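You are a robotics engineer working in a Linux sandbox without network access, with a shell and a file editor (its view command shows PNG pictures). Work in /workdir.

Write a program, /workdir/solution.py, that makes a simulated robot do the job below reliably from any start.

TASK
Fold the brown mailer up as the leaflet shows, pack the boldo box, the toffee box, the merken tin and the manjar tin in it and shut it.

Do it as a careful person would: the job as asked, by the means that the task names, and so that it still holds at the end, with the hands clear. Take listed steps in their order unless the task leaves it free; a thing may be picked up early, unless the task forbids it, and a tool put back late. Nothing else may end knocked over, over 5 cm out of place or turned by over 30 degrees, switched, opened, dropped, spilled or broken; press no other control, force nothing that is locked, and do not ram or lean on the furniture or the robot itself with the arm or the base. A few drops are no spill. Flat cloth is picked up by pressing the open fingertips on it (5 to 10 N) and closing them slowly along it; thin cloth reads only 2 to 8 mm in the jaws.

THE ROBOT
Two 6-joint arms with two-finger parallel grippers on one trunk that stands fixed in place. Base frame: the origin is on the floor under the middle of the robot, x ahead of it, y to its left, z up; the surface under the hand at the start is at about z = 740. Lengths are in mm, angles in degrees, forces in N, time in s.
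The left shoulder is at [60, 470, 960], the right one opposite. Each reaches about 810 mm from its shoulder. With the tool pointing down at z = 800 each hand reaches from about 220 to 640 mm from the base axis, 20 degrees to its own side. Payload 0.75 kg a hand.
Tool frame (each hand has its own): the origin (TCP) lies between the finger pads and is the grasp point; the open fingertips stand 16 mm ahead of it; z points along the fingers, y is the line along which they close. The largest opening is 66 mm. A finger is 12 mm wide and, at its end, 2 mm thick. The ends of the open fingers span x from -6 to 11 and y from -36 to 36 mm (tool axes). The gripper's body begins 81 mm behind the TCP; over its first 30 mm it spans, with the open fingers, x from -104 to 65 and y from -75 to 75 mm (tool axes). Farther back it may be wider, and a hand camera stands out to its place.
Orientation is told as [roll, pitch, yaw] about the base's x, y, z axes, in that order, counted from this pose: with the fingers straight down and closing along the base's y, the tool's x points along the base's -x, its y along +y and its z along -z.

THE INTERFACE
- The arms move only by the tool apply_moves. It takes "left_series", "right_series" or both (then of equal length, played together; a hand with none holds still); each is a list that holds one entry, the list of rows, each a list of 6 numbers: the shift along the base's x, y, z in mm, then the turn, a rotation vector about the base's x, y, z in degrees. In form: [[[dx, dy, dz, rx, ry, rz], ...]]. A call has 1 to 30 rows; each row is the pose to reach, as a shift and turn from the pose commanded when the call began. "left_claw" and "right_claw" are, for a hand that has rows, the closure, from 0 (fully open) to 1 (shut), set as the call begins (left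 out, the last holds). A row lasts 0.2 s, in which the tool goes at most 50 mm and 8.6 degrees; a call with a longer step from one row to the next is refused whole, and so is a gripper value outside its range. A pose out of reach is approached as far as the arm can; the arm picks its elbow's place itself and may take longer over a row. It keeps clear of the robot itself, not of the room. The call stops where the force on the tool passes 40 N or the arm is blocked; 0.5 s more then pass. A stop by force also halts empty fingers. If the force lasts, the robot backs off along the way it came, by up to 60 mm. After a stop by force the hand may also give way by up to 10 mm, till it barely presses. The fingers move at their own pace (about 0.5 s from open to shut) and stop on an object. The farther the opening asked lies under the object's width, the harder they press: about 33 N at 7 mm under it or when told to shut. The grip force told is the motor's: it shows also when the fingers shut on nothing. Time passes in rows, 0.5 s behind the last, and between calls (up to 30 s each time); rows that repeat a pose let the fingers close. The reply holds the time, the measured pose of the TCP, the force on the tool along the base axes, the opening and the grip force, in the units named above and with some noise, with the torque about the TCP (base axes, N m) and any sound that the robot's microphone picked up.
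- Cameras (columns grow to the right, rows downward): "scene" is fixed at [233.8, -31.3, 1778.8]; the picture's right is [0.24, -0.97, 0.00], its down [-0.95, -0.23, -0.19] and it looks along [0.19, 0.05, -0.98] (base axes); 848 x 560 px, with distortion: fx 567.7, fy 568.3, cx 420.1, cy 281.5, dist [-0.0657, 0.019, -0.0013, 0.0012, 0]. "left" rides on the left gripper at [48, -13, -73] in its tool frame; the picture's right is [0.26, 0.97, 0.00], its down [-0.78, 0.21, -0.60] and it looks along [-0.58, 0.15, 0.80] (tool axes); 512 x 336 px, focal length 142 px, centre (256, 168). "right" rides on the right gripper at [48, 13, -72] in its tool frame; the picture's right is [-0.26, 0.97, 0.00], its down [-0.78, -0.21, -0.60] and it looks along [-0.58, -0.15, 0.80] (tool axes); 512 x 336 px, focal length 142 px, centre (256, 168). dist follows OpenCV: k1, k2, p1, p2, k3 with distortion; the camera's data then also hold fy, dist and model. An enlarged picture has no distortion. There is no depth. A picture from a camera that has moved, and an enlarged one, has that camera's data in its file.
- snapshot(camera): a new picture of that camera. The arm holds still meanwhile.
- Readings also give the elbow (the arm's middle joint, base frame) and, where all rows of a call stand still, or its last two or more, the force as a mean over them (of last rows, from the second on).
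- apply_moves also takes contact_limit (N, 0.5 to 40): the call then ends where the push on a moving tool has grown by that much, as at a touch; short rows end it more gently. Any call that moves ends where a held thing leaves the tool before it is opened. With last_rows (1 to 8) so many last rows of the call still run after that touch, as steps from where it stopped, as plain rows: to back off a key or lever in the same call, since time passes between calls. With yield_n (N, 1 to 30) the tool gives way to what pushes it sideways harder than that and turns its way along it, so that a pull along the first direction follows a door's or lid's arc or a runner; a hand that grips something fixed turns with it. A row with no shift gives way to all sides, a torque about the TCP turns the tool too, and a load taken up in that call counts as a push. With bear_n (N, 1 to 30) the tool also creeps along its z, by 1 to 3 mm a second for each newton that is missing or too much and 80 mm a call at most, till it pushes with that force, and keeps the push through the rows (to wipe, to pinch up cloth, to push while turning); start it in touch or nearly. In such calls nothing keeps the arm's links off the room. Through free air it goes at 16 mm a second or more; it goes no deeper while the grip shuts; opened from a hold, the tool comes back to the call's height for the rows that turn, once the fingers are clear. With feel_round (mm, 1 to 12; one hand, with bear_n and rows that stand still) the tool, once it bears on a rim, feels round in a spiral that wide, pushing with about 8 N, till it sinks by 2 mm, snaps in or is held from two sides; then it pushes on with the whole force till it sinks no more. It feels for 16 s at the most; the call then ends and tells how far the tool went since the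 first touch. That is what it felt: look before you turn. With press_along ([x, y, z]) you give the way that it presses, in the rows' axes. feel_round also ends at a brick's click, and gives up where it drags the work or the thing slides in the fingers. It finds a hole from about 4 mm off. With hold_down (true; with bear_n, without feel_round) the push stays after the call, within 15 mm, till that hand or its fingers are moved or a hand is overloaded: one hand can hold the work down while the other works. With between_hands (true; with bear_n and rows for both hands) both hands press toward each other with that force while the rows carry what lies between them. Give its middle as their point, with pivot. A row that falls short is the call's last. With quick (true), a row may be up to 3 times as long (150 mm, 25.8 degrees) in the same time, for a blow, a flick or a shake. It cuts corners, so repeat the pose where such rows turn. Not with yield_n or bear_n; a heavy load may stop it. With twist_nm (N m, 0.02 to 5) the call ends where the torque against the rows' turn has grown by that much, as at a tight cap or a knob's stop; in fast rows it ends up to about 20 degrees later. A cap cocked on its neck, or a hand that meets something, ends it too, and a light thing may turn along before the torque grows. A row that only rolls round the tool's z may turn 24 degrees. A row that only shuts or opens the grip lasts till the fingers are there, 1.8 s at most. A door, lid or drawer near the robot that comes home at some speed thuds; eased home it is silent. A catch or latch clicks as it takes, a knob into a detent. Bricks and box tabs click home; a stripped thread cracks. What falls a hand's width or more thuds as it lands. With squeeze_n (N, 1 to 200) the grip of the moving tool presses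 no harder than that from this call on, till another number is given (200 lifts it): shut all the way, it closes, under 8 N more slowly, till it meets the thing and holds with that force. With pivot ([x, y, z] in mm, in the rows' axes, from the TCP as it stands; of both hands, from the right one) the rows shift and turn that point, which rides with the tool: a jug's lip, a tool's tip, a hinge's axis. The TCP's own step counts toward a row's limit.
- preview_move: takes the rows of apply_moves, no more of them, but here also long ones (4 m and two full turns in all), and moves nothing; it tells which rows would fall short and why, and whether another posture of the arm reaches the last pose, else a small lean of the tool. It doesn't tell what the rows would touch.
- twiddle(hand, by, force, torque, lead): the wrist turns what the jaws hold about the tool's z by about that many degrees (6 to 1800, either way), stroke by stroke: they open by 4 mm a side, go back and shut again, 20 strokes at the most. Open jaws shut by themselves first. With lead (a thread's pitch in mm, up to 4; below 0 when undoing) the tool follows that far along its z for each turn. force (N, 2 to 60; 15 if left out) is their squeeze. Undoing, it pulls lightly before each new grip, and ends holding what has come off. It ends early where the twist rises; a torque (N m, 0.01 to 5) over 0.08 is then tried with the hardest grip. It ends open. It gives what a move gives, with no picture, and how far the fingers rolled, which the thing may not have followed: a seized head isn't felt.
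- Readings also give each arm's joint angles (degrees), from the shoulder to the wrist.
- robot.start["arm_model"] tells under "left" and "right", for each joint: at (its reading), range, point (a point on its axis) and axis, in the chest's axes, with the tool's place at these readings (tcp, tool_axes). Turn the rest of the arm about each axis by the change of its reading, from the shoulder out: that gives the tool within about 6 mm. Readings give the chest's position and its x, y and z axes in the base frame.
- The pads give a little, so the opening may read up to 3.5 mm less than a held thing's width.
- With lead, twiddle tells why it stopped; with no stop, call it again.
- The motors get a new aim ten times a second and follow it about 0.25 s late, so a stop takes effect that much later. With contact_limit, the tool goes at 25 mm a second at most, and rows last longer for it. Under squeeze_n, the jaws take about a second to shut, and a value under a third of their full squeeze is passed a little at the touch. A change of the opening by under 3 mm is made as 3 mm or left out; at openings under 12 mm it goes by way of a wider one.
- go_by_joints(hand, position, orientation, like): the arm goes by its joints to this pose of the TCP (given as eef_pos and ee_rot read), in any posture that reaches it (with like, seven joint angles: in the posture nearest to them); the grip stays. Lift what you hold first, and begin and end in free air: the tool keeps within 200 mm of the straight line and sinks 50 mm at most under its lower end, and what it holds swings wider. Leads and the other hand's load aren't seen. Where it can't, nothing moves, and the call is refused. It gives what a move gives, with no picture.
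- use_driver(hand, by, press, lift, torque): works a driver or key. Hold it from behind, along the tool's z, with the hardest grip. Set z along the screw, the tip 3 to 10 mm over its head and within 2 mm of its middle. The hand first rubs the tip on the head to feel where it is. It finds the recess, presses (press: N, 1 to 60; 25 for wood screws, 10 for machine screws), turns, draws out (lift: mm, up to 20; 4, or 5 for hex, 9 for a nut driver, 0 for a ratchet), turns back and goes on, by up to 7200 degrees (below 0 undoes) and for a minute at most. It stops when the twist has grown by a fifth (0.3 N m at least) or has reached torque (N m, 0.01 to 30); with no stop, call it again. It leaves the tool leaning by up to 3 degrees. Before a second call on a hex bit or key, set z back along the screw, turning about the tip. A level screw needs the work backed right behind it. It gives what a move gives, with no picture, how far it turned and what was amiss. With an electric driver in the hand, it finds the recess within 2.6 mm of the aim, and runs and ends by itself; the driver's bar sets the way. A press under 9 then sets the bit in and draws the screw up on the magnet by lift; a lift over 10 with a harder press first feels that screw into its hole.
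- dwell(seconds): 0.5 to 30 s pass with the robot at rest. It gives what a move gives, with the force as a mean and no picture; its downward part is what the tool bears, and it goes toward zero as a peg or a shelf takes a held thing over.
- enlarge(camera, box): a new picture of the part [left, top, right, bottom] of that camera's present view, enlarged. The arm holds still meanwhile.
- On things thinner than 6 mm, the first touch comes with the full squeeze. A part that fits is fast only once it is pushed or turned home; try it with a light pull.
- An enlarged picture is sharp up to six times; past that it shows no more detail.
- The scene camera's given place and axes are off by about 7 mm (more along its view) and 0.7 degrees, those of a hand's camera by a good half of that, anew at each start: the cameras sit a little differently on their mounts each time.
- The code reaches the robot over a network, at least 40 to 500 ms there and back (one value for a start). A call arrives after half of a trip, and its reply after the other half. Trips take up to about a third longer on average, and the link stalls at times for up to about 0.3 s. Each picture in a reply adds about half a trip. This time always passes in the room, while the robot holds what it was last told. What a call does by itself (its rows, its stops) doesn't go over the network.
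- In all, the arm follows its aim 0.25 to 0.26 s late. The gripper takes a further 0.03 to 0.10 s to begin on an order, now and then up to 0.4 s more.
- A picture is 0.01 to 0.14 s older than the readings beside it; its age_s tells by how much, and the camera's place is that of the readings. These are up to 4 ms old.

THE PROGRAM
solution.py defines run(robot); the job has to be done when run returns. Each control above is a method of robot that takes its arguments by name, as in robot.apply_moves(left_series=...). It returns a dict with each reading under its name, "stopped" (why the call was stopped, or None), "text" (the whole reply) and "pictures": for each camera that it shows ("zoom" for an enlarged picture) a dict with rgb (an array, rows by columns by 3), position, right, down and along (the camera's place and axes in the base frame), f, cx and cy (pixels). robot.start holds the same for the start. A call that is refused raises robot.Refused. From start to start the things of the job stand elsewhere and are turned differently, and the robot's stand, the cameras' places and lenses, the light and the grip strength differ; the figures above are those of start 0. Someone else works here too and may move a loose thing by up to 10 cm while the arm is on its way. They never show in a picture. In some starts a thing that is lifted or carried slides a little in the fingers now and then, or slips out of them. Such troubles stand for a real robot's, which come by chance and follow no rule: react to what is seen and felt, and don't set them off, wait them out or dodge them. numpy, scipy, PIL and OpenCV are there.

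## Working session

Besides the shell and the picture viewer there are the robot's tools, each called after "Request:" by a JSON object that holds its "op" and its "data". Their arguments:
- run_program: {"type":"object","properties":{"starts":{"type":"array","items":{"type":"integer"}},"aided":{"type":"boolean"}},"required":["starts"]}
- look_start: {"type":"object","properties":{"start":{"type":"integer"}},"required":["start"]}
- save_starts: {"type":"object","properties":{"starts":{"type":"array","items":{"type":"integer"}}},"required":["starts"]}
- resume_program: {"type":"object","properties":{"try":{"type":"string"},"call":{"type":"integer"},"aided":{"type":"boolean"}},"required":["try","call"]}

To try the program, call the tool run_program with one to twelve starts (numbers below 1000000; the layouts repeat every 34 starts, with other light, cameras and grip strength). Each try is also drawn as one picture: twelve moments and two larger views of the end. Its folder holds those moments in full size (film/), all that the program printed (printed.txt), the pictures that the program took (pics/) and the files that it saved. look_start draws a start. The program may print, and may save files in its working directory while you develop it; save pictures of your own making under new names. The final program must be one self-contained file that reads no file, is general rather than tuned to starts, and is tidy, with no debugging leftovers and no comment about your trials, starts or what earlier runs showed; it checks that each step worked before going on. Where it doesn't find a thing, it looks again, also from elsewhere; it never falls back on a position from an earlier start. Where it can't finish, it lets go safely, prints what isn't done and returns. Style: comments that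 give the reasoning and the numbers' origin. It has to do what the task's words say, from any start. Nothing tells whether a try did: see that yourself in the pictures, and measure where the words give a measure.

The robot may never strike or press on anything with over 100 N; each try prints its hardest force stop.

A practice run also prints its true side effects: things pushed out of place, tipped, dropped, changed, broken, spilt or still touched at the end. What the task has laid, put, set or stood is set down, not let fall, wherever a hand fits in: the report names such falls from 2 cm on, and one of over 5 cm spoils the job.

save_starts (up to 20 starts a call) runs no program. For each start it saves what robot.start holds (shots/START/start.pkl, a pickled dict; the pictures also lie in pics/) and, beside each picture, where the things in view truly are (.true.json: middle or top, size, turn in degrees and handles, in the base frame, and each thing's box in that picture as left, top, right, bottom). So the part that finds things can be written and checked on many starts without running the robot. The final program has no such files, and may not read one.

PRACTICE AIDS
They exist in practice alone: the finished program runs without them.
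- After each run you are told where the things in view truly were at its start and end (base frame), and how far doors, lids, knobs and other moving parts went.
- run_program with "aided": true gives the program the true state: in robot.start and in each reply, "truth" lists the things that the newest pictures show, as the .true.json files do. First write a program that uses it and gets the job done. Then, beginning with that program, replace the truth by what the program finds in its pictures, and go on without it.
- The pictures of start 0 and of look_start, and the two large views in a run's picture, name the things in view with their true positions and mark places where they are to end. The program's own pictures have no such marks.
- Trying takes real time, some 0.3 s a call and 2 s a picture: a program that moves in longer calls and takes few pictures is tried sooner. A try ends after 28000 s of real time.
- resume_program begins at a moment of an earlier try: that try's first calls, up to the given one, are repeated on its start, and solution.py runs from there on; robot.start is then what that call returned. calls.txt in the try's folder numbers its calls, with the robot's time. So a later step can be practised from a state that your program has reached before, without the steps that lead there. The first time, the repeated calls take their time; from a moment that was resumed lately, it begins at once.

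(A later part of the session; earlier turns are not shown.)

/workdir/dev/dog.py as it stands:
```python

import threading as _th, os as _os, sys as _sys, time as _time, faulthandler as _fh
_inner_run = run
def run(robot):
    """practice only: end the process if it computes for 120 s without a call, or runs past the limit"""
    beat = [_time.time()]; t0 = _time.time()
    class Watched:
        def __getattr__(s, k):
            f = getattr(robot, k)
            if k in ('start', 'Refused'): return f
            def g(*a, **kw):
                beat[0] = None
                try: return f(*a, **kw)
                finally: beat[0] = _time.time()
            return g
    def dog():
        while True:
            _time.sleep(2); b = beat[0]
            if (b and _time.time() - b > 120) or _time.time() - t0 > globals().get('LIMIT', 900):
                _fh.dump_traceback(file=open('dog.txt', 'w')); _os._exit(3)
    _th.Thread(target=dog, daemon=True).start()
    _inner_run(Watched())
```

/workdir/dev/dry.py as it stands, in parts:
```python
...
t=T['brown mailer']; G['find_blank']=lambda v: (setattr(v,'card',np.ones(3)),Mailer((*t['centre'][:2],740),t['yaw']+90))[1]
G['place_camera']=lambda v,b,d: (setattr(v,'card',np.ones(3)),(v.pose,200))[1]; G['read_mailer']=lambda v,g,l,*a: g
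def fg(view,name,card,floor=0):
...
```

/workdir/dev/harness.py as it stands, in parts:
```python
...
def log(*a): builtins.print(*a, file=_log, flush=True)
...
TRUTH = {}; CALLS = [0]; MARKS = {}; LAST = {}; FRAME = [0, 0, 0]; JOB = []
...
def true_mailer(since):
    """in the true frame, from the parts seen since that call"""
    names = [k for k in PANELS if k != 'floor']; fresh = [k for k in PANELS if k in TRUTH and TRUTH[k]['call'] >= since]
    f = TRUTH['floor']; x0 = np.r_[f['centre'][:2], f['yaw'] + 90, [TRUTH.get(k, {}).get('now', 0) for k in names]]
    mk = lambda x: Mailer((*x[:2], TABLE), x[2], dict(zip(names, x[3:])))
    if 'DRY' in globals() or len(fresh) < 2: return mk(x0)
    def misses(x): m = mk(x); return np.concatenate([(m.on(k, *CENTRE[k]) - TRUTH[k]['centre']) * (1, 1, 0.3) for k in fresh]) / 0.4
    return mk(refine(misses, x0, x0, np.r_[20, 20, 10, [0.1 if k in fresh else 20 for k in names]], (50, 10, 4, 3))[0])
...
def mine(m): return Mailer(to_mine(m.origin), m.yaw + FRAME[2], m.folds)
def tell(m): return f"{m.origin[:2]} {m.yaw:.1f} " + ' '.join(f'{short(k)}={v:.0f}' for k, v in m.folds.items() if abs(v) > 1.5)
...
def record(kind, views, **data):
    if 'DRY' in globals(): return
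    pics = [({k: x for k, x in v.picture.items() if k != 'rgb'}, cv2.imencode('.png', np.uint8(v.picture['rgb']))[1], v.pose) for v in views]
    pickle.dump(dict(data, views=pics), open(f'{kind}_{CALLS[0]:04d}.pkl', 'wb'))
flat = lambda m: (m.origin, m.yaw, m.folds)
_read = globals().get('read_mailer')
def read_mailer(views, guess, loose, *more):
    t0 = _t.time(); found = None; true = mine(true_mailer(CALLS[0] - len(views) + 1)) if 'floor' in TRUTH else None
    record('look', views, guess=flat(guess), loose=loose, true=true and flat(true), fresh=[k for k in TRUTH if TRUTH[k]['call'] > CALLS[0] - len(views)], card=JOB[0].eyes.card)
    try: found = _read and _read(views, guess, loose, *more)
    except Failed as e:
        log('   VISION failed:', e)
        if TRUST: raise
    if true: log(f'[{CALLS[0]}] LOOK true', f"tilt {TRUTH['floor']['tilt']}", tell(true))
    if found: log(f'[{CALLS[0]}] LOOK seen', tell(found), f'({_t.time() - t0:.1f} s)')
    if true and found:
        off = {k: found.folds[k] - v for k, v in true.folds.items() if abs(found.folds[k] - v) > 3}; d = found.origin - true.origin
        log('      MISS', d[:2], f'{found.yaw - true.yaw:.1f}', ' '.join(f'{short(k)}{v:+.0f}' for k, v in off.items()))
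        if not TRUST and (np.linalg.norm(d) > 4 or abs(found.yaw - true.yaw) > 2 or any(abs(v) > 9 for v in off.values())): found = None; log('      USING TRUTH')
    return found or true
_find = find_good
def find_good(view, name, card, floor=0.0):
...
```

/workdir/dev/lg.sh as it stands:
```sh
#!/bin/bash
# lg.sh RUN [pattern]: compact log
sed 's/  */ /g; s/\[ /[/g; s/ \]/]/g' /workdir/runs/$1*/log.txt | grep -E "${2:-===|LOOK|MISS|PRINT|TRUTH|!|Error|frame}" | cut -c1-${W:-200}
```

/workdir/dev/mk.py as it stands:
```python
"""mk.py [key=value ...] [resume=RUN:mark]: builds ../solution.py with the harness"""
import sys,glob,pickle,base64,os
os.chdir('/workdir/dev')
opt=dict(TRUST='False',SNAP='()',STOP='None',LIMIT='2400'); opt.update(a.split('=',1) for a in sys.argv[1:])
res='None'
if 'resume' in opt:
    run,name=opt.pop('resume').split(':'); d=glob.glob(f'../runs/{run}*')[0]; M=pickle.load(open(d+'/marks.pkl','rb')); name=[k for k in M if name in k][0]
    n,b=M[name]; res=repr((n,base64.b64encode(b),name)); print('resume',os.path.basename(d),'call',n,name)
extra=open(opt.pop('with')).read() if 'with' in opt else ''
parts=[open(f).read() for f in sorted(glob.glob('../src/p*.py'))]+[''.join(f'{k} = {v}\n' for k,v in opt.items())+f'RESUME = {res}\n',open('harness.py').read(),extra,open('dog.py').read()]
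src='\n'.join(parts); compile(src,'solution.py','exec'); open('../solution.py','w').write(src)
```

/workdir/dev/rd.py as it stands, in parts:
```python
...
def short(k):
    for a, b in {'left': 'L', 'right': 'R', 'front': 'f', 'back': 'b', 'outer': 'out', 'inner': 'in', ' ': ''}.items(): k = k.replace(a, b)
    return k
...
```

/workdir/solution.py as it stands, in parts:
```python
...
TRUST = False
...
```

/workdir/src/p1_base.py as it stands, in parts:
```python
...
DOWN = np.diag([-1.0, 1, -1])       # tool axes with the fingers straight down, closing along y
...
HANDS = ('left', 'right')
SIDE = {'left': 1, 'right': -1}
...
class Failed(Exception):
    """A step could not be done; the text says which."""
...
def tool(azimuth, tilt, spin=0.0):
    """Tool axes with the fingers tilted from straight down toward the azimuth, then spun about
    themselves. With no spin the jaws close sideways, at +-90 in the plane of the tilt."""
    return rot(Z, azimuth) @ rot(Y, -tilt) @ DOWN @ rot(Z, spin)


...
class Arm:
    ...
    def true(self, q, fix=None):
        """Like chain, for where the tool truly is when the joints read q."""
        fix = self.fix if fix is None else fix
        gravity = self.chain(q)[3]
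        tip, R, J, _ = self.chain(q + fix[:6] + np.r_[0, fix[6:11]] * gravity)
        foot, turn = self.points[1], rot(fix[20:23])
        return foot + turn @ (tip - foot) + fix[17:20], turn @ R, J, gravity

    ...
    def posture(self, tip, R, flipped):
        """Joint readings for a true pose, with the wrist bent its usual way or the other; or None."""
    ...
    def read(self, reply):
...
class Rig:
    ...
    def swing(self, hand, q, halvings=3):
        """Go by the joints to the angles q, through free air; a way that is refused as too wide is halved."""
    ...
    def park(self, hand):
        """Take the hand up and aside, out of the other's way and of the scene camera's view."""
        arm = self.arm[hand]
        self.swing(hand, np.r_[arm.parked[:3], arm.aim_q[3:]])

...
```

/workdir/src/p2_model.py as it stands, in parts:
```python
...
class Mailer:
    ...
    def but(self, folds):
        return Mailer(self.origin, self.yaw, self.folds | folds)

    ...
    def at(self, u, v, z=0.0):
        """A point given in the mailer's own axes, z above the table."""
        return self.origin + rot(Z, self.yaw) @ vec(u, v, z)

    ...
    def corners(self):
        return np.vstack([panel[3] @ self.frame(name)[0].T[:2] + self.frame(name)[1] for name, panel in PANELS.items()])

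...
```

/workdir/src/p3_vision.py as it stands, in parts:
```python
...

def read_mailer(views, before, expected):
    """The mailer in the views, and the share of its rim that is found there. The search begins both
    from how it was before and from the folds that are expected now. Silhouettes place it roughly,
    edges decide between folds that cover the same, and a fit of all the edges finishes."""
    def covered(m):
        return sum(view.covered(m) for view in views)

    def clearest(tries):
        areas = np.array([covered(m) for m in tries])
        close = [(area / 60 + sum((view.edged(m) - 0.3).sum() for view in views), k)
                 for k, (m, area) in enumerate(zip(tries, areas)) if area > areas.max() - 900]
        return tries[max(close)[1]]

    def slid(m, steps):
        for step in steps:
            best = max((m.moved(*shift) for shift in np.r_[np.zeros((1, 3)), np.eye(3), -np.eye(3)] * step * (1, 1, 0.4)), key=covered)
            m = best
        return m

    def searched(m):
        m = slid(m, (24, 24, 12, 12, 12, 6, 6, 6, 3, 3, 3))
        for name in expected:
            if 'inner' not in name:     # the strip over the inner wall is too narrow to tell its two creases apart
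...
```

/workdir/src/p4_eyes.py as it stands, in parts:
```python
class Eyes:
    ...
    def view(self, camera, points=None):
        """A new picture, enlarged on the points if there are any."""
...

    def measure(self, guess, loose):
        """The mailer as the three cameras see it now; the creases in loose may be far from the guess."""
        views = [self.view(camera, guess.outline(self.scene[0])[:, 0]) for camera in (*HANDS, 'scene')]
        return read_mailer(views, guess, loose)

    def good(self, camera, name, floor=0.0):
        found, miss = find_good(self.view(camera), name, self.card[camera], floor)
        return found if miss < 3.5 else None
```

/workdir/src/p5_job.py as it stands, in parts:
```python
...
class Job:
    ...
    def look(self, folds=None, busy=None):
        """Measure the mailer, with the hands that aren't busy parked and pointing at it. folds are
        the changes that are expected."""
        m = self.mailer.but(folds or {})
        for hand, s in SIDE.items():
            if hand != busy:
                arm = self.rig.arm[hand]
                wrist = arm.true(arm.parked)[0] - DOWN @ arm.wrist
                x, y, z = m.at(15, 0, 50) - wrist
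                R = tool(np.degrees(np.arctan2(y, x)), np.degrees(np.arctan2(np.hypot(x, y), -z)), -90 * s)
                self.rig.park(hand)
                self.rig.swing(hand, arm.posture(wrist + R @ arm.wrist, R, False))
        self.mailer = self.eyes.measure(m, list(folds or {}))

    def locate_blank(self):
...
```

```bash
cd /workdir && python3 - <<'EOF'
import re
p='src/p4_eyes.py'; s=open(p).read()
old=s[s.index("    def measure(self, guess, loose):"):s.index("    def good(self, camera")]
new='''    def measure(self, cameras, before, expected):
        """The mailer as the cameras see it now. Where it has moved, the enlarged pictures may have
        cut it off, so new ones are taken."""
        for _ in range(4):
            around = np.vstack([before.corners(), before.but(expected).corners()])
            found, share = read_mailer([self.view(camera, around) for camera in cameras], before, expected)
            if share > 0.7 and np.linalg.norm(found.origin - before.origin) < 20:
                return found
            before = found
        raise Failed('the mailer is not seen clearly')

'''
s=s.replace(old,new); open(p,'w').write(s)
p='src/p5_job.py'; s=open(p).read()
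s=s.replace("""        m = self.mailer.but(folds or {})
        for hand, s in SIDE.items():
            if hand != busy:
                arm = self.rig.arm[hand]
                wrist = arm.true(arm.parked)[0] - DOWN @ arm.wrist
                x, y, z = m.at(15, 0, 50) - wrist
                R = tool(np.degrees(np.arctan2(y, x)), np.degrees(np.arctan2(np.hypot(x, y), -z)), -90 * s)
                self.rig.park(hand)
                self.rig.swing(hand, arm.posture(wrist + R @ arm.wrist, R, False))
        self.mailer = self.eyes.measure(m, list(folds or {}))
""","""        hands = [hand for hand in HANDS if hand != busy]
        for hand in hands:
            arm = self.rig.arm[hand]
            wrist = arm.true(arm.parked)[0] - DOWN @ arm.wrist
            x, y, z = self.mailer.at(15, 0, 50) - wrist
            R = tool(np.degrees(np.arctan2(y, x)), np.degrees(np.arctan2(np.hypot(x, y), -z)), -90 * SIDE[hand])
            self.rig.park(hand)
            self.rig.swing(hand, arm.posture(wrist + R @ arm.wrist, R, False))
        self.mailer = self.eyes.measure([*hands, 'scene'], self.mailer, folds or {})
""")
open(p,'w').write(s)
p='dev/harness.py'; s=open(p).read()
old=s[s.index("def read_mailer(views, guess, loose, *more):"):s.index("_find = find_good")]
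new='''def read_mailer(views, before, expected):
    t0 = _t.time(); found = None; share = 1; true = mine(true_mailer(CALLS[0] - len(views) + 1)) if 'floor' in TRUTH else None
    record('look', views, before=flat(before), expected=expected, true=true and flat(true), fresh=[k for k in TRUTH if TRUTH[k]['call'] > CALLS[0] - len(views)], card=JOB[0].eyes.card)
    try: found, share = _read(views, before, expected)
    except Failed as e:
        log('   VISION failed:', e)
        if TRUST: raise
    if true: log(f'[{CALLS[0]}] LOOK true', f"tilt {TRUTH['floor']['tilt']}", tell(true))
    if found: log(f'[{CALLS[0]}] LOOK seen', tell(found), f'(share {share:.2f}, {_t.time() - t0:.1f} s)')
    if true and found:
        off = {k: found.folds[k] - v for k, v in true.folds.items() if abs(found.folds[k] - v) > 3}; d = found.origin - true.origin
        log('      MISS', d[:2], f'{found.yaw - true.yaw:.1f}', ' '.join(f'{short(k)}{v:+.0f}' for k, v in off.items()))
        if not TRUST and (share <= 0.7 or np.linalg.norm(d) > 4 or abs(found.yaw - true.yaw) > 2 or any(abs(v) > (9 if 'top' not in k and 'inner' not in k else 15) for k, v in off.items())): found = None; share = 1; log('      USING TRUTH')
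    return found or true, share
'''
s=s.replace(old,new); open(p,'w').write(s)
p='dev/dry.py'; s=open(p).read()
s=s.replace("G['read_mailer']=lambda v,g,l,*a: g","G['read_mailer']=lambda v,b,e: (b.but(e),1)"); open(p,'w').write(s)
EOF
cat dev/dry.py; cat dev/rd.py; ls runs/089_start0 | head -50
```

```text
"""dry.py starts...: ../solution.py on a kinematic stand-in; catches exceptions, reach errors and near hits"""
import os,pickle,sys,json,collections
N=int(sys.argv[1]); os.makedirs(f'/workdir/tmp/dry{N}',exist_ok=True); os.chdir(f'/workdir/tmp/dry{N}')
G={'__name__':'sol','DRY':1}; exec(compile(open('/workdir/solution.py').read(),'solution.py','exec'),G); globals().update({k:G[k] for k in ('np','Rotation','rot','DOWN','TIP','HANDS','Z','Mailer','Good','GOODS')})
O={}; exec(open('/workdir/dev/off.py').read(),O); HITS={}; LOW=[]; FULL=os.environ.get('FULL')
S=O['start'](N); T={t['name']:t for t in json.load(open(f'/workdir/shots/{N}/pics/000_scene.true.json'))['things']}
for k in range(N%34,200,34):
    if os.path.exists(f'/workdir/shots/{k}'): T={t['name']:t for t in json.load(open(f'/workdir/shots/{k}/pics/000_scene.true.json'))['things']}|T
def stack():
    f=sys._getframe(); out=[]
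    while f: out.append(f); f=f.f_back
    return {f.f_code.co_name:f for f in out[::-1]}
def where():
    st=stack(); names=[k for k in st if hasattr(G['Job'],k) and k not in('go','until','fold','carry','insist')]
    return '/'.join(f'{k}' for k in names[-2:])+f':{st[names[-1]].f_lineno}'+('(swing)' if 'swing' in st else '')
def check(s,h,swing=False):
    job=G['JOB'][0]; a=s.arm[h]; tip,R=a.chain(s.q[h])[:2]; other=[k for k in HANDS if k!=h][0]; hits={}
    if job.mailer is None: return
    H={k:tip+p@R.T for k,p in O['hull'](s.w[h],h).items()}; P=np.vstack(list(H.values()))
    if 'prepare' not in stack() and 'pack' not in stack(): LOW.append(P[P[:,2]<790])
    d=np.maximum(P[:,0]-195,P[:,2]-853).min()
    if d<0: hits['base']=d
    for k,p in H.items():
        if not k.startswith('fing') and p[:,2].min()<746: hits[k+'/table']=p[:,2].min()-740
    held=stack().get('pick') or stack().get('carry') or stack().get('set_down'); held=held and held.f_locals['name']
    for n,g in job.goods.items():
        if n!=held and n not in job.packed:
            L=np.abs((P-g.centre)@rot(Z,g.yaw))-np.array([g.length,g.width,g.height])/2; d=np.linalg.norm(L.clip(0),axis=1).min()
            if d<8: hits[n]=d
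    if held and 'carry' in stack():
        for n,g in job.goods.items():
            if n!=held and n not in job.packed and np.linalg.norm((g.centre-tip)[:2])<60 and tip[2]-job.goods[held].height+14<g.centre[2]+g.height/2+3: hits['load/'+n]=np.linalg.norm((g.centre-tip)[:2])
    t2,R2=s.arm[other].chain(s.q[other])[:2]
    if np.linalg.norm(t2-tip)<330:
        from scipy.spatial import cKDTree
        d=cKDTree(np.vstack([t2+p@R2.T for p in O['hull'](s.w[other],other).values()])).query(P)[0].min()
        if d<25: hits['hands']=d
    if swing or FULL:
        for c in filter(None,O['clear'](job.mailer,h,tip,R,s.w[h],lim=6).split(', ')):
            k,d=c.rsplit(' ',1)
            if swing or not k.startswith('fing'): hits[k]=int(d)
    for k,d in hits.items():
        e=HITS.setdefault((where(),h[0]),{}); e[k]=min(e.get(k,99),int(d))
class Fake:
    n=0; rows=0; calls=collections.Counter()
    class Refused(Exception): pass
    def __init__(s):
        s.start=S; s.arm={h:G['Arm'](h,S) for h in HANDS}
        s.cmd={h:(a.command[0]-a.command[1]@TIP,a.command[1]) for h,a in s.arm.items()}; s.w={h:a.width for h,a in s.arm.items()}; s.q={h:a.q for h,a in s.arm.items()}
    def reply(s,kind,text=''):
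        s.calls[kind]+=1; r={'text':text,'stopped':None,'pictures':dict(S['pictures'],zoom=S['pictures']['left'])}
        for h,a in s.arm.items():
            p,R=a.chain(s.q[h])[:2]; r[h+'_eef_pos']=p-R@TIP; r[h+'_ee_rot']=Rotation.from_matrix(R@DOWN.T).as_euler('xyz',degrees=True)
            r[h+'_joint angles']=np.insert(s.q[h],2,0); r[h+'_contact_force']=[0,0,0]; r[h+'_wrist_torque']=[0,0,0]; r[h+'_gripper_width']=s.w[h]; r[h+'_grip_force']=0
        return r
    def apply_moves(s,**k):
        st=stack()
        for h,a in s.arm.items():
            if h+'_series' not in k: continue
            p0,R0=s.cmd[h]; s.rows+=len(k[h+'_series'][0])
            if h+'_claw' in k: s.w[h]=66*(1-k[h+'_claw'])
            if 'pick' in st and s.w[h]<1: s.w[h]=G['JOB'][0].goods[st['pick'].f_locals['name']].width-1.5
            if 'tilt_wall' in st and k.get('squeeze_n')==20: s.w[h]=51
            for row in np.array(k[h+'_series'][0]):
                p,R=p0+row[:3],rot(row[3:])@R0; q=a.solve(a.chain,p+R@TIP,R,s.q[h])
                if q is None: print('no ik',where(),h,p); continue
                if np.abs(q-s.q[h]).max()>25: HITS.setdefault((where(),h[0]),{})['fast joints']=int(np.abs(q-s.q[h]).max())
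                s.q[h]=q; s.n+=1
                if s.n%3==0: check(s,h)
            s.cmd[h]=(p,R); check(s,h)
        return s.reply('move','heard: click' if 'latch' in st else '')
    def go_by_joints(s,hand,position,orientation,like):
        q0=s.q[hand]
        for k in np.linspace(0,1,7)[1:]: s.q[hand]=q0+k*(np.delete(like,2)-q0); check(s,hand,True)
        s.q[hand]=np.delete(like,2); s.cmd[hand]=(np.array(position),Rotation.from_euler('xyz',orientation,degrees=True).as_matrix()@DOWN); return s.reply('swing')
    def __getattr__(s,k): return lambda *a,**kw: s.reply(k)
A=G['Arm']; A.PRIOR=A.PRIOR*0; A.command_for=lambda a,q,strain,drag: a.chain(q)[:2]; A.calibrate=lambda a,s: 0
t=T['brown mailer']; G['find_blank']=lambda v: (setattr(v,'card',np.ones(3)),Mailer((*t['centre'][:2],740),t['yaw']+90))[1]
G['place_camera']=lambda v,b,d: (setattr(v,'card',np.ones(3)),(v.pose,200))[1]; G['read_mailer']=lambda v,b,e: (b.but(e),1)
def fg(view,name,card,floor=0):
    g=G['JOB'][0].goods.get(name); t=T.get(name,{'centre':(450,300*(1 if 'box' in name else -1),755),'yaw':0}); return g or Good(name,t['centre'],t['yaw']),0
G['find_good']=fg
f=Fake(); G['_inner_run'](f)
L=open('log.txt').read().split('\n')
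if any('Traceback' in l for l in L): print('\n'.join(L[-8:]))
print(N,dict(f.calls),'rows',f.rows)
for (w,h),d in HITS.items(): print('  ',w,h,d)
pickle.dump(np.vstack(LOW) if LOW else 0,open('low.pkl','wb'))
"""rd.py RUNGLOB [calls...]: read_mailer on recorded looks"""
exec(open('/workdir/dev/lk.py').read().split("if __name__")[0])
from multiprocessing import Pool
def short(k):
    for a, b in {'left': 'L', 'right': 'R', 'front': 'f', 'back': 'b', 'outer': 'out', 'inner': 'in', ' ': ''}.items(): k = k.replace(a, b)
    return k
def one(a):
    f,prev=a; d=load(f); t=time.time(); true=d['true']
    if 'before' in d: before,exp=Mailer(*d['before']),d['expected']
    else:
        exp={k:d['guess'].folds[k] for k in d['loose']}; before=d['guess'].but({k:load(prev)['true'].folds[k] for k in exp} if prev else {})
    views=[v for v in d['views'] if v.pose[0][2]>880]
    m,share=read_mailer(views,before,exp)
    if true is None: return f'{f[14:-4]} share {share:.2f} {m.origin[:2]} {m.yaw:.1f} '+' '.join(f'{short(k)}={v:.0f}' for k,v in m.folds.items() if abs(v)>2),None
    def F(m): return {k:v+m.folds[k.replace('top','inner')] if 'top' in k else v for k,v in m.folds.items() if 'inner' not in k}
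    off={k:v-F(true)[k] for k,v in F(m).items()}
    if len(sys.argv)>2: cv2.imwrite(f'/workdir/tmp/rd_{f[-8:-4]}.png',np.hstack([draw(v,[(true,(255,0,0)),(m,(0,255,0))]) for v in views]+[np.zeros((420,640,3),'u1')]*(3-len(views)))[...,::-1])
    return f"{f[14:-4].replace('/look','')} {time.time()-t:.1f}s share {share:.2f} {(m.origin-true.origin)[:2]} {m.yaw-true.yaw:.1f} "+' '.join(f"{short(k)}{v:+.0f}({F(true)[k]:.0f}{'' if k in d['fresh'] else '?'})" for k,v in off.items() if abs(v)>float(os.environ.get('TOL',2.5))),np.r_[(m.origin-true.origin)[:2],m.yaw-true.yaw]
import os
if __name__=='__main__':
    jobs=[]
    for r in sorted(glob.glob(f'/workdir/runs/{sys.argv[1]}*')):
        fs=sorted(glob.glob(r+'/look_*.pkl')); jobs+=[(f,p) for f,p in zip(fs,[None]+fs) if len(sys.argv)<3 or str(int(f[-8:-4])) in sys.argv[2:]]
    cv2.setNumThreads(1); E=[]
    with Pool(2) as P:
        for line,e in P.imap(one,jobs):
            E+=[e]*(e is not None)
            if not os.environ.get('Q') or e is None or '(' in line or np.abs(e).max()>2: print(line,flush=True)
    if E: print('rms',np.sqrt(np.mean(np.square(E),0)),'mean',np.mean(E,0),len(E))
    if len(sys.argv)>2: cv2.imwrite('/workdir/tmp/v.png',np.vstack([cv2.imread(f'/workdir/tmp/rd_{f[-8:-4]}.png') for f,_ in jobs]))
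calls.txt
film
film.png
good_bol_0003.pkl
good_bol_0055.pkl
good_man_0003.pkl
good_man_0067.pkl
good_mer_0003.pkl
good_mer_0079.pkl
good_tof_0003.pkl
good_tof_0043.pkl
log.txt
look_0092.pkl
look_0108.pkl
look_0126.pkl
look_0142.pkl
look_0234.pkl
look_0254.pkl
look_0275.pkl
look_0296.pkl
look_0315.pkl
look_0332.pkl
look_0352.pkl
look_0373.pkl
look_0393.pkl
look_0410.pkl
look_0435.pkl
look_0460.pkl
look_0491.pkl
look_0512.pkl
look_0544.pkl
look_0579.pkl
look_0603.pkl
look_0628.pkl
look_0663.pkl
look_0684.pkl
look_0705.pkl
marks.pkl
pics
printed.txt
solution.py
```

```bash
cd /workdir/dev && python3 mk.py "SNAP=('crease_outer','latch','shut','bend_tuck')" LIMIT=3000 && timeout 200 python3 dry.py 0 2>&1 | tail -30
```

```text
The mailer is folded, packed and shut.
0 {'swing': 261, 'snapshot': 39, 'enlarge': 78, 'move': 298, 'dwell': 17} rows 1900
   raise_wall/tilt_wall:1226 l {'base': -3, 'rail/table': 4}
   end_wall/raise_wall:1258 l {'base': -3, 'rail/table': -2}
   end_wall/raise_wall:1260 l {'base': -3, 'rail/table': 3}
   end_wall/raise_wall:1250 l {'base': 0}
   push_ear/sweep:1269 r {'base': -7}
   push_ear/sweep:1270 r {'base': -11}
   bend_tuck:1468 l {'base': -11}
   bend_tuck:1470 l {'base': -10}
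```

Request:
{"op": "run_program", "data": {"starts": [0,23,14,20], "aided": true}}

```text
start 0: the program ran to its end; ended at 1278 s after 604 calls; force stops 2, the hardest at 40 N; side effects: none; picture: runs/090_start0/film.png
truly, at the start (base frame, mm): brown mailer middle [347.0, 40.0, 741.0], turned -126.0 degrees; boldo box middle [343.0, 378.0, 755.0], turned 150.0 degrees; brown mailer inside top [350.0, 38.0, 743.0], turned -126.0 degrees; toffee box middle [577.0, 122.0, 751.0], turned 4.0 degrees; merken tin middle [473.0, -253.0, 755.0], turned -121.0 degrees; manjar tin middle [618.0, -209.0, 755.0], turned 127.0 degrees; brown mailer right back ear middle [341.0, -111.0, 741.0], turned to 0.0 degrees (shut 90.0, open 0.0); brown mailer right outer wall middle [268.0, -67.0, 741.0], turned to -0.0 degrees (shut 90.0, open 0.0); brown mailer right wall top middle [248.0, -94.0, 741.0], turned to 0.0 degrees (shut 90.0, open 0.0); brown mailer right lid wing middle [417.0, -153.0, 741.0], turned to 0.0 degrees (shut 90.0, open 0.0); brown mailer right inner wall middle [229.0, -120.0, 741.0], turned to 0.0 degrees (shut 90.0, open 0.0); brown mailer back wall middle [416.0, -11.0, 741.0], turned to -0.0 degrees (shut 90.0, open 0.0); brown mailer left front ear middle [352.0, 191.0, 741.0], turned to -0.0 degrees (shut 90.0, open 0.0); brown mailer lid middle [484.0, -61.0, 741.0], turned to -0.0 degrees (shut 90.0, open 0.0); brown mailer right front ear middle [204.0, -10.0, 741.0], turned to -0.0 degrees (shut 90.0, open 0.0); brown mailer left outer wall middle [425.0, 147.0, 741.0], turned to -0.0 degrees (shut 90.0, open 0.0)
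truly, at the end (base frame, mm): brown mailer middle [401.0, 46.0, 741.0], turned -97.0 degrees; boldo box middle [547.0, 452.0, 755.0], turned 152.0 degrees; brown mailer inside top [405.0, 45.0, 743.0], turned -97.0 degrees; toffee box middle [480.0, 365.0, 751.0], turned 5.0 degrees; merken tin middle [535.0, -462.0, 755.0], turned -122.0 degrees; manjar tin middle [479.0, -368.0, 755.0], turned 127.0 degrees; brown mailer left lid wing middle [472.0, 152.0, 856.0], turned to 0.0 degrees (shut 90.0, open 0.0); brown mailer tuck flap middle [461.0, 39.0, 936.0], turned to -0.0 degrees (shut 90.0, open 0.0); brown mailer left wall top middle [412.0, 145.0, 801.0], turned to 84.0 degrees (shut 90.0, open 0.0); brown mailer right lid wing middle [446.0, -74.0, 856.0], turned to 0.0 degrees (shut 90.0, open 0.0); brown mailer lid middle [459.0, 39.0, 855.0], turned to 0.2 degrees (shut 90.0, open 0.0); brown mailer left front ear middle [381.0, 149.0, 770.0], turned to 89.5 degrees (shut 90.0, open 0.0); brown mailer left outer wall middle [412.0, 149.0, 771.0], turned to 89.5 degrees (shut 90.0, open 0.0); brown mailer left inner wall middle [412.0, 142.0, 772.0], turned to 95.3 degrees (shut 90.0, open 0.0); brown mailer right inner wall middle [382.0, -119.0, 778.0], turned to 3.8 degrees (shut 90.0, open 0.0); brown mailer left back ear middle [444.0, 142.0, 770.0], turned to 89.5 degrees (shut 90.0, open 0.0)
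truly, parts that move: brown mailer right back ear turns from 90 (shut) to 0 (open) degrees: 0 at the start, -1.2 to 136.2 on the way, 80.9 at the end; brown mailer right outer wall turns from 90 (shut) to 0 (open) degrees: -0 at the start, -0.1 to 8.9 on the way, 1.1 at the end; brown mailer right wall top turns from 90 (shut) to 0 (open) degrees: 0 at the start, -0.2 to 135.4 on the way, 80.5 at the end; brown mailer right lid wing turns from 90 (shut) to 0 (open) degrees: 0 at the start, 0 to 0.1 on the way, 0 at the end; brown mailer right inner wall turns from 90 (shut) to 0 (open) degrees: 0 at the start, -0.6 to 14.4 on the way, 3.8 at the end; brown mailer back wall turns from 90 (shut) to 0 (open) degrees: -0 at the start, -0 to 137.3 on the way, 88.5 at the end; brown mailer left front ear turns from 90 (shut) to 0 (open) degrees: -0 at the start, -0.3 to 131.4 on the way, 89.5 at the end; brown mailer lid turns from 90 (shut) to 0 (open) degrees: -0 at the start, -0.8 to 0.5 on the way, 0.2 at the end
folding the right outer: the move was stopped: stopped in row 6 (right hand): the force on the tool passed its limit at 40 N (the readings are from after the stop); the commanded pose is now the measured one; looking again
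folding the right outer: the move was stopped: stopped in row 5 (right hand): the force on the tool passed its limit at 40 N (the readings are from after the stop); the commanded pose is now the measured one; looking again
Not done: the right wall, and all after it (folding the right outer did not work in 3 tries).

start 23: the program ran to its end; ended at 1171 s after 502 calls; force stops 2, the hardest at 40 N; side effects: none; picture: runs/090_start23/film.png
truly, at the start (base frame, mm): brown mailer middle [358.0, -11.0, 741.0], turned -96.0 degrees; boldo box middle [606.0, 305.0, 755.0], turned 84.0 degrees; brown mailer inside top [362.0, -12.0, 743.0], turned -96.0 degrees; toffee box middle [384.0, 352.0, 751.0], turned 166.0 degrees; merken tin middle [440.0, -312.0, 755.0], turned -35.0 degrees; manjar tin middle [524.0, -247.0, 755.0], turned -176.0 degrees; brown mailer left inner wall middle [379.0, 186.0, 741.0], turned to 0.0 degrees (shut 90.0, open 0.0); brown mailer right outer wall middle [343.0, -143.0, 741.0], turned to -0.0 degrees (shut 90.0, open 0.0); brown mailer left wall top middle [376.0, 154.0, 741.0], turned to 0.0 degrees (shut 90.0, open 0.0); brown mailer right wall top middle [340.0, -176.0, 741.0], turned to 0.0 degrees (shut 90.0, open 0.0); brown mailer right front ear middle [260.0, -126.0, 741.0], turned to -0.0 degrees (shut 90.0, open 0.0); brown mailer left outer wall middle [372.0, 121.0, 741.0], turned to -0.0 degrees (shut 90.0, open 0.0); brown mailer right inner wall middle [336.0, -208.0, 741.0], turned to 0.0 degrees (shut 90.0, open 0.0); brown mailer right back ear middle [428.0, -145.0, 741.0], turned to 0.0 degrees (shut 90.0, open 0.0); brown mailer left front ear middle [287.0, 122.0, 741.0],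 turned to -0.0 degrees (shut 90.0, open 0.0); brown mailer left back ear middle [455.0, 104.0, 741.0], turned to 0.0 degrees (shut 90.0, open 0.0)
truly, at the end (base frame, mm): brown mailer middle [387.0, 7.0, 741.0], turned -89.0 degrees; boldo box middle [531.0, 463.0, 755.0], turned 83.0 degrees; brown mailer inside top [391.0, 7.0, 743.0], turned -89.0 degrees; toffee box middle [469.0, 377.0, 751.0], turned 167.0 degrees; merken tin middle [574.0, -451.0, 755.0], turned -35.0 degrees; manjar tin middle [480.0, -392.0, 755.0], turned -175.0 degrees; brown mailer left lid wing middle [473.0, 122.0, 852.0], turned to 0.0 degrees (shut 90.0, open 0.0); brown mailer right lid wing middle [477.0, -105.0, 852.0], turned to 0.0 degrees (shut 90.0, open 0.0); brown mailer left inner wall middle [384.0, 174.0, 778.0], turned to 3.0 degrees (shut 90.0, open 0.0); brown mailer left front ear middle [346.0, 111.0, 774.0], turned to 80.2 degrees (shut 90.0, open 0.0); brown mailer tuck flap middle [497.0, 9.0, 929.0], turned to -0.0 degrees (shut 90.0, open 0.0); brown mailer left back ear middle [425.0, 110.0, 775.0], turned to 84.0 degrees (shut 90.0, open 0.0); brown mailer right front ear middle [350.0, -98.0, 774.0], turned to 78.0 degrees (shut 90.0, open 0.0); brown mailer right back ear middle [429.0, -96.0, 775.0], turned to 80.8 degrees (shut 90.0, open 0.0); brown mailer left wall top middle [384.0, 170.0, 746.0], turned to 79.6 degrees (shut 90.0, open 0.0); brown mailer left outer wall middle [384.0, 140.0, 742.0], turned to 0.8 degrees (shut 90.0, open 0.0)
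truly, parts that move: brown mailer left inner wall turns from 90 (shut) to 0 (open) degrees: 0 at the start, -0.4 to 15 on the way, 3 at the end; brown mailer right outer wall turns from 90 (shut) to 0 (open) degrees: -0 at the start, -0 to 0.6 on the way, 0.1 at the end; brown mailer left wall top turns from 90 (shut) to 0 (open) degrees: 0 at the start, -0.5 to 134.5 on the way, 79.6 at the end; brown mailer right wall top turns from 90 (shut) to 0 (open) degrees: 0 at the start, -0.4 to 0 on the way, -0.1 at the end; brown mailer right front ear turns from 90 (shut) to 0 (open) degrees: -0 at the start, -1.3 to 131.5 on the way, 78 at the end; brown mailer left outer wall turns from 90 (shut) to 0 (open) degrees: -0 at the start, -0.7 to 5.9 on the way, 0.8 at the end; brown mailer right inner wall turns from 90 (shut) to 0 (open) degrees: 0 at the start, 0 to 0.5 on the way, 0.1 at the end; brown mailer right back ear turns from 90 (shut) to 0 (open) degrees: 0 at the start, -1.2 to 135.9 on the way, 80.8 at the end
folding the left outer: the move was stopped: stopped in row 6 (left hand): the force on the tool passed its limit at 40 N (the readings are from after the stop); the commanded pose is now the measured one; looking again
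folding the left outer: the move was stopped: stopped in row 6 (left hand): the force on the tool passed its limit at 40 N (the readings are from after the stop); the commanded pose is now the measured one; looking again
Not done: the left wall, and all after it (folding the left outer did not work in 3 tries).

start 14: the program ran to its end; ended at 1210 s after 620 calls; force stops 1, the hardest at 40 N; side effects: none; picture: runs/090_start14/film.png
truly, at the start (base frame, mm): brown mailer middle [333.0, 17.0, 741.0], turned -104.0 degrees; boldo box middle [327.0, 416.0, 755.0], turned 42.0 degrees; brown mailer inside top [337.0, 16.0, 743.0], turned -104.0 degrees; toffee box middle [390.0, 308.0, 751.0], turned 103.0 degrees; merken tin middle [424.0, -280.0, 755.0], turned 101.0 degrees; manjar tin middle [530.0, -280.0, 755.0], turned 155.0 degrees; brown mailer left front ear middle [282.0, 159.0, 741.0], turned to -0.0 degrees (shut 90.0, open 0.0); brown mailer left outer wall middle [366.0, 146.0, 741.0], turned to -0.0 degrees (shut 90.0, open 0.0); brown mailer left wall top middle [374.0, 178.0, 741.0], turned to 0.0 degrees (shut 90.0, open 0.0); brown mailer left inner wall middle [382.0, 209.0, 741.0], turned to 0.0 degrees (shut 90.0, open 0.0); brown mailer right outer wall middle [300.0, -111.0, 741.0], turned to -0.0 degrees (shut 90.0, open 0.0); brown mailer right front ear middle [220.0, -82.0, 741.0], turned to -0.0 degrees (shut 90.0, open 0.0); brown mailer front wall middle [250.0, 39.0, 741.0], turned to 0.0 degrees (shut 90.0, open 0.0); brown mailer right wall top middle [292.0, -143.0, 741.0], turned to 0.0 degrees (shut 90.0, open 0.0); brown mailer left back ear middle [446.0, 117.0, 741.0], turned to 0.0 degrees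 (shut 90.0, open 0.0); brown mailer right inner wall middle [284.0, -174.0, 741.0], turned to 0.0 degrees (shut 90.0, open 0.0)
truly, at the end (base frame, mm): brown mailer middle [392.0, 5.0, 741.0], turned -91.0 degrees; boldo box middle [533.0, 459.0, 755.0], turned 43.0 degrees; brown mailer inside top [396.0, 5.0, 743.0], turned -91.0 degrees; toffee box middle [472.0, 368.0, 751.0], turned 103.0 degrees; merken tin middle [572.0, -459.0, 755.0], turned 102.0 degrees; manjar tin middle [479.0, -398.0, 755.0], turned 155.0 degrees; brown mailer right lid wing middle [468.0, -111.0, 854.0], turned to 0.0 degrees (shut 90.0, open 0.0); brown mailer left lid wing middle [474.0, 116.0, 854.0], turned to -0.8 degrees (shut 90.0, open 0.0); brown mailer left inner wall middle [395.0, 116.0, 806.0], turned to 20.1 degrees (shut 90.0, open 0.0); brown mailer left wall top middle [395.0, 143.0, 790.0], turned to 80.9 degrees (shut 90.0, open 0.0); brown mailer tuck flap middle [487.0, 2.0, 932.0], turned to -0.0 degrees (shut 90.0, open 0.0); brown mailer left front ear middle [358.0, 110.0, 773.0], turned to 80.9 degrees (shut 90.0, open 0.0); brown mailer right front ear middle [351.0, -105.0, 773.0], turned to 64.5 degrees (shut 90.0, open 0.0); brown mailer left outer wall middle [395.0, 127.0, 764.0], turned to 50.4 degrees (shut 90.0, open 0.0); brown mailer right back ear middle [429.0, -107.0, 774.0], turned to 64.0 degrees (shut 90.0, open 0.0); brown mailer left back ear middle [432.0, 108.0, 774.0], turned to 80.8 degrees (shut 90.0, open 0.0)
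truly, parts that move: brown mailer left front ear turns from 90 (shut) to 0 (open) degrees: -0 at the start, -0.2 to 135.8 on the way, 80.9 at the end; brown mailer left outer wall turns from 90 (shut) to 0 (open) degrees: -0 at the start, -0.6 to 90.3 on the way, 50.4 at the end; brown mailer left wall top turns from 90 (shut) to 0 (open) degrees: 0 at the start, -0.5 to 134.5 on the way, 80.9 at the end; brown mailer left inner wall turns from 90 (shut) to 0 (open) degrees: 0 at the start, 0 to 43.6 on the way, 20.1 at the end; brown mailer right outer wall turns from 90 (shut) to 0 (open) degrees: -0 at the start, -0 to 2 on the way, 0.9 at the end; brown mailer right front ear turns from 90 (shut) to 0 (open) degrees: -0 at the start, -1.3 to 134.5 on the way, 64.5 at the end; brown mailer front wall turns from 90 (shut) to 0 (open) degrees: 0 at the start, -0.1 to 136.6 on the way, 81.6 at the end; brown mailer right wall top turns from 90 (shut) to 0 (open) degrees: 0 at the start, -0.4 to 0 on the way, -0.1 at the end
folding the left outer: the move was stopped: stopped in row 6 (left hand): the force on the tool passed its limit at 40 N (the readings are from after the stop); the commanded pose is now the measured one; looking again
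latching the left wall: the left hand cannot reach [357.  87. 754.]; looking again
latching the left wall: the left hand cannot reach [359.  87. 754.]; looking again
latching the left wall: the left hand cannot reach [362.  89. 754.]; looking again
Not done: the left wall, and all after it (latching the left wall did not work in 3 tries).

start 20: the program ran to its end; ended at 1204 s after 577 calls; force stops 3, the hardest at 40 N; side effects: none; picture: runs/090_start20/film.png
truly, at the start (base frame, mm): brown mailer middle [313.0, 2.0, 741.0], turned -90.0 degrees; boldo box middle [413.0, 261.0, 755.0], turned -174.0 degrees; brown mailer inside top [317.0, 2.0, 743.0], turned -90.0 degrees; toffee box middle [558.0, 157.0, 751.0], turned 59.0 degrees; merken tin middle [308.0, -301.0, 755.0], turned -153.0 degrees; manjar tin middle [527.0, -396.0, 755.0], turned -165.0 degrees; brown mailer left outer wall middle [312.0, 135.0, 741.0], turned to -0.0 degrees (shut 90.0, open 0.0); brown mailer left back ear middle [397.0, 128.0, 741.0], turned to 0.0 degrees (shut 90.0, open 0.0); brown mailer left wall top middle [312.0, 168.0, 741.0], turned to 0.0 degrees (shut 90.0, open 0.0); brown mailer left inner wall middle [311.0, 200.0, 741.0], turned to 0.0 degrees (shut 90.0, open 0.0); brown mailer left front ear middle [227.0, 127.0, 741.0], turned to -0.0 degrees (shut 90.0, open 0.0); brown mailer back wall middle [399.0, 3.0, 741.0], turned to -0.0 degrees (shut 90.0, open 0.0); brown mailer front wall middle [227.0, 2.0, 741.0], turned to 0.0 degrees (shut 90.0, open 0.0); brown mailer left lid wing middle [483.0, 117.0, 741.0], turned to 0.0 degrees (shut 90.0, open 0.0); brown mailer right inner wall middle [314.0, -196.0, 741.0],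 turned to 0.0 degrees (shut 90.0, open 0.0); brown mailer right wall top middle [314.0, -164.0, 741.0], turned to 0.0 degrees (shut 90.0, open 0.0)
truly, at the end (base frame, mm): brown mailer middle [419.0, 73.0, 741.0], turned -102.0 degrees; boldo box middle [539.0, 454.0, 755.0], turned -174.0 degrees; brown mailer inside top [423.0, 72.0, 743.0], turned -102.0 degrees; toffee box middle [477.0, 365.0, 751.0], turned 59.0 degrees; merken tin middle [450.0, -491.0, 755.0], turned -153.0 degrees; manjar tin middle [527.0, -396.0, 755.0], turned -165.0 degrees; brown mailer left lid wing middle [501.0, 172.0, 856.0], turned to 0.1 degrees (shut 90.0, open 0.0); brown mailer tuck flap middle [480.0, 60.0, 936.0], turned to -0.0 degrees (shut 90.0, open 0.0); brown mailer left wall top middle [439.0, 171.0, 801.0], turned to 84.3 degrees (shut 90.0, open 0.0); brown mailer right lid wing middle [454.0, -51.0, 856.0], turned to 0.0 degrees (shut 90.0, open 0.0); brown mailer lid middle [478.0, 60.0, 855.0], turned to -0.2 degrees (shut 90.0, open 0.0); brown mailer left front ear middle [408.0, 177.0, 771.0], turned to 89.5 degrees (shut 90.0, open 0.0); brown mailer left inner wall middle [439.0, 167.0, 772.0], turned to 95.0 degrees (shut 90.0, open 0.0); brown mailer left outer wall middle [440.0, 174.0, 771.0], turned to 89.5 degrees (shut 90.0, open 0.0); brown mailer left back ear middle [471.0, 164.0, 770.0], turned to 89.5 degrees (shut 90.0, open 0.0); brown mailer right inner wall middle [385.0, -90.0, 778.0], turned to 3.3 degrees (shut 90.0, open 0.0)
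truly, parts that move: brown mailer left outer wall turns from 90 (shut) to 0 (open) degrees: -0 at the start, -0.7 to 90.4 on the way, 89.5 at the end; brown mailer left back ear turns from 90 (shut) to 0 (open) degrees: 0 at the start, -1.2 to 138.3 on the way, 89.5 at the end; brown mailer left wall top turns from 90 (shut) to 0 (open) degrees: 0 at the start, -0.4 to 135.5 on the way, 84.3 at the end; brown mailer left inner wall turns from 90 (shut) to 0 (open) degrees: 0 at the start, 0 to 109.5 on the way, 95 at the end; brown mailer left front ear turns from 90 (shut) to 0 (open) degrees: -0 at the start, -0.3 to 133.6 on the way, 89.5 at the end; brown mailer back wall turns from 90 (shut) to 0 (open) degrees: -0 at the start, -0 to 137.2 on the way, 88.3 at the end; brown mailer front wall turns from 90 (shut) to 0 (open) degrees: 0 at the start, 0 to 137.1 on the way, 88 at the end; brown mailer left lid wing turns from 90 (shut) to 0 (open) degrees: 0 at the start, 0 to 0.2 on the way, 0.1 at the end
folding the right outer: the move was stopped: stopped in row 6 (right hand): the force on the tool passed its limit at 40 N (the readings are from after the stop); the commanded pose is now the measured one; looking again
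folding the right outer: the move was stopped: stopped in row 5 (right hand): the force on the tool passed its limit at 40 N (the readings are from after the stop); the commanded pose is now the measured one; looking again
folding the right outer: the move was stopped: stopped in row 6 (right hand): the force on the tool passed its limit at 40 N (the readings are from after the stop); the commanded pose is now the measured one; looking again
Not done: the right wall, and all after it (folding the right outer did not work in 3 tries).
```

```bash
cd /workdir; for s in 0 23 14 20; do echo "#### $s"; dev/lg.sh 090_start$s '===|MISS|USING|PRINT' | tr '\n' ';' | cut -c1-1800; echo; done
```

```text
#### 0
=== making room: call 0, t 0, real 0; USING TRUTH; USING TRUTH; USING TRUTH; MISS [-0.9 -0.8] -0.0 ; MISS [-0.7 -0.3] -0.0 ; MISS [-0.9 -0.3] 0.0 ;=== the back wall: call 209, t 0, real 172; MISS [-0.8 -0.2] -0.0 ; MISS [-0.5 0.5] 0.1 ; MISS [-0.9 0.1] 0.0 Rout-4 Rtop+11;=== the front wall: call 270, t 0, real 259; MISS [-1.7 0.1] -0.0 Rtop+7; MISS [-1.6 0.] 0.0 Rtop+4; MISS [-1.4 0.3] -0.0 lid+3 Lwing+3; MISS [-0.8 0.4] -0.1 Rfear+4;=== the left ears: call 347, t 0, real 355; MISS [-1.7 0.2] 0.0 Ltop-4; MISS [-1.2 0.4] 0.1 ;=== the right ears: call 389, t 0, real 422; MISS [-1.2 0.3] -0.0 Lout+3 Ltop-8;=== the left wall: call 414, t 0, real 474; MISS [-0.4 0.8] 0.0 ; MISS [-1.4 0.8] -0.1 f+3 Lfear-13 Lbear-9 Rfear+12 Rbear+18; USING TRUTH;=== the right wall: call 504, t 0, real 582; MISS [-1.3 0.2] 0.0 Lfear+4 Ltop-3 Rbear-12 Rtop-4; USING TRUTH;PRINT folding the right outer: the move was stopped: stopped in row 6 (right hand): the force on the tool passed its limit at 40 N (the readings are from after the stop); the commanded pose is now the; MISS [-1.5 0.1] -0.2 Lfear+4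 Lbear+4 Rout+4; MISS [-1.8 0.2] -0.2 Lfear+5 Lbear+5 Rout+4;PRINT folding the right outer: the move was stopped: stopped in row 5 (right hand): the force on the tool passed its limit at 40 N (the readings are from after the stop); the commanded pose is now the; MISS [-1. 0.] -0.2 Lfear+6 Lbear+7 Rout+3 Rtop-4; MISS [-0.8 0.] -0.2 Lfear+10 Lbear+9 Rout+3; USING TRUTH;PRINT Not done: the right wall, and all after it (folding the right outer did not work in 3 tries).;

#### 23
=== making room: call 0, t 0, real 0; MISS [-1.3 0.1] 0.1 ; MISS [-0.4 -0.7] 0.0 ; MISS [-0.9 0.2] 0.0 ;=== the back wall: call 206, t 0, real 178; MISS [-1.1 -0.2] -0.1 ; MISS [-0.3 0.8] -0.1 ; MISS [-0.8 -0.] -0.1 Rtop+6;=== the front wall: call 267, t 0, real 267; MISS [-1.3 0.] -0.1 ; MISS [-1.4 -0.1] -0.1 ; MISS [-0.6 0.] 0.0 ; MISS [-1.5 0.2] -0.0 Ltop-3;=== the left ears: call 344, t 0, real 366; MISS [-1.5 0.] -0.0 ; MISS [-0.8 -0.7] -0.0 ;=== the right ears: call 386, t 0, real 434; MISS [-1.4 -0.2] -0.1 tuck+4 Rfear+3;=== the left wall: call 411, t 0, real 490; MISS [-1.3 -0.1] -0.2 ;PRINT folding the left outer: the move was stopped: stopped in row 6 (left hand): the force on the tool passed its limit at 40 N (the readings are from after the stop); the commanded pose is now the m; MISS [-0.8 -0.2] -0.1 Lout+4 Ltop-3;PRINT folding the left outer: the move was stopped: stopped in row 6 (left hand): the force on the tool passed its limit at 40 N (the readings are from after the stop); the commanded pose is now the m; MISS [-1. 0.1] -0.1 tuck+3;PRINT Not done: the left wall, and all after it (folding the left outer did not work in 3 tries).;

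#### 14
=== making room: call 0, t 0, real 0; USING TRUTH; USING TRUTH; USING TRUTH; MISS [-1.9 -0.] 0.0 ; MISS [-1.1 -0.4] 0.1 ; MISS [-1.3 -0.5] -0.0 ; MISS [-1.3 -0.1] 0.0 ; MISS [-1. -0.1] -0.0 ;=== the back wall: call 239, t 0, real 192; MISS [-1.1 -0.3] -0.0 ; MISS [-1.1 -0.2] -0.1 Lbear-3; MISS [-0.1 0.6] 0.0 ; MISS [-0.7 -0.3] 0.1 ;=== the front wall: call 320, t 0, real 294; MISS [-1.9 0.6] -0.0 ; MISS [-1.6 0.7] 0.0 Ltop-4; MISS [-0.5 1.] 0.1 Ltop-4 Lwing+3; MISS [0.8 -0.9] -0.3 Ltop-4 Rfear+4;=== the left ears: call 399, t 0, real 389; MISS [-1. 0.7] 0.1 Ltop-4 Rfear+6; MISS [-1.4 0.8] -0.0 Ltop-3 Rfear+7;=== the right ears: call 438, t 0, real 448; MISS [-1.7 0.9] 0.0 tuck+3 Rfear+4;=== the left wall: call 463, t 0, real 504;PRINT folding the left outer: the move was stopped: stopped in row 6 (left hand): the force on the tool passed its limit at 40 N (the readings are from after the stop); the commanded pose is now the m; MISS [-1.1 0.6] -0.0 tuck+3 Ltop-5 Rfear+4; MISS [-1.5 0.7] -0.0 tuck+3 Rfear+4;PRINT latching the left wall: the left hand cannot reach [357. 87. 754.]; looking again; MISS [-1.2 1.2] -0.0 Ltop+14 Lin-16 Rfear+14 Rbear+6; USING TRUTH;PRINT latching the left wall: the left hand cannot reach [359. 87. 754.]; looking again; MISS [-1.7 0.9] 0.0 Ltop-14 Lin+79 Rbear+4; USING TRUTH;PRINT latching the left wall: the left hand cannot reach [362. 89. 754.]; looking again; MISS [-1.4 1.1] 0.0 tuck+3;PRINT Not done: the left wall, and all after it (latching the left wall did not work in 3 tries).;

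#### 20
=== making room: call 0, t 0, real 0; MISS [-1. 0.3] 0.1 ; MISS [-0.9 -0.] 0.0 ; MISS [-0.3 -0.] -0.0 ;=== the back wall: call 198, t 0, real 162; MISS [-0.4 -0.1] 0.1 ; MISS [-0.1 1.1] -0.0 ; MISS [-0. 0.2] -0.0 ;=== the front wall: call 259, t 0, real 255; MISS [-0.6 0.4] 0.0 ; MISS [-1.4 0.] 0.0 ; MISS [-0.8 0.5] 0.0 ; MISS [-0.9 0.5] 0.0 Lwing+3;=== the left ears: call 338, t 0, real 351; MISS [-0.5 0.6] 0.1 Ltop-4; MISS [-0.1 0.3] 0.0 ;=== the right ears: call 380, t 0, real 418; MISS [-0.7 0.6] 0.1 Ltop-6 Rbear+5;=== the left wall: call 405, t 0, real 473; MISS [-0.3 0.4] 0.1 Lout+3 Ltop-5; MISS [-0.5 0.7] -0.0 Lfear-9 Lbear-7 Ltop-3 Rfear+5 Rbear+8; USING TRUTH;=== the right wall: call 488, t 0, real 570;PRINT folding the right outer: the move was stopped: stopped in row 6 (right hand): the force on the tool passed its limit at 40 N (the readings are from after the stop); the commanded pose is now the; MISS [0. 0.2] 0.0 Ltop-3 Rbear-5 Rtop+3; MISS [0.2 0.7] 0.1 Rtop+4;PRINT folding the right outer: the move was stopped: stopped in row 5 (right hand): the force on the tool passed its limit at 40 N (the readings are from after the stop); the commanded pose is now the; MISS [0.3 0.5] -0.1 Lfear+3 Lbear+3; MISS [0.1 0.5] -0.1 Lbear+6;PRINT folding the right outer: the move was stopped: stopped in row 6 (right hand): the force on the tool passed its limit at 40 N (the readings are from after the stop); the commanded pose is now the; MISS [0.7 0.5] -0.1 Lbear+6 Ltop-4; MISS [0.7 0.9] -0.2 Lfear+3 Lbear+8 Ltop-4;PRINT Not done: the right wall, and all after it (folding the right outer did not work in 3 tries).;
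```

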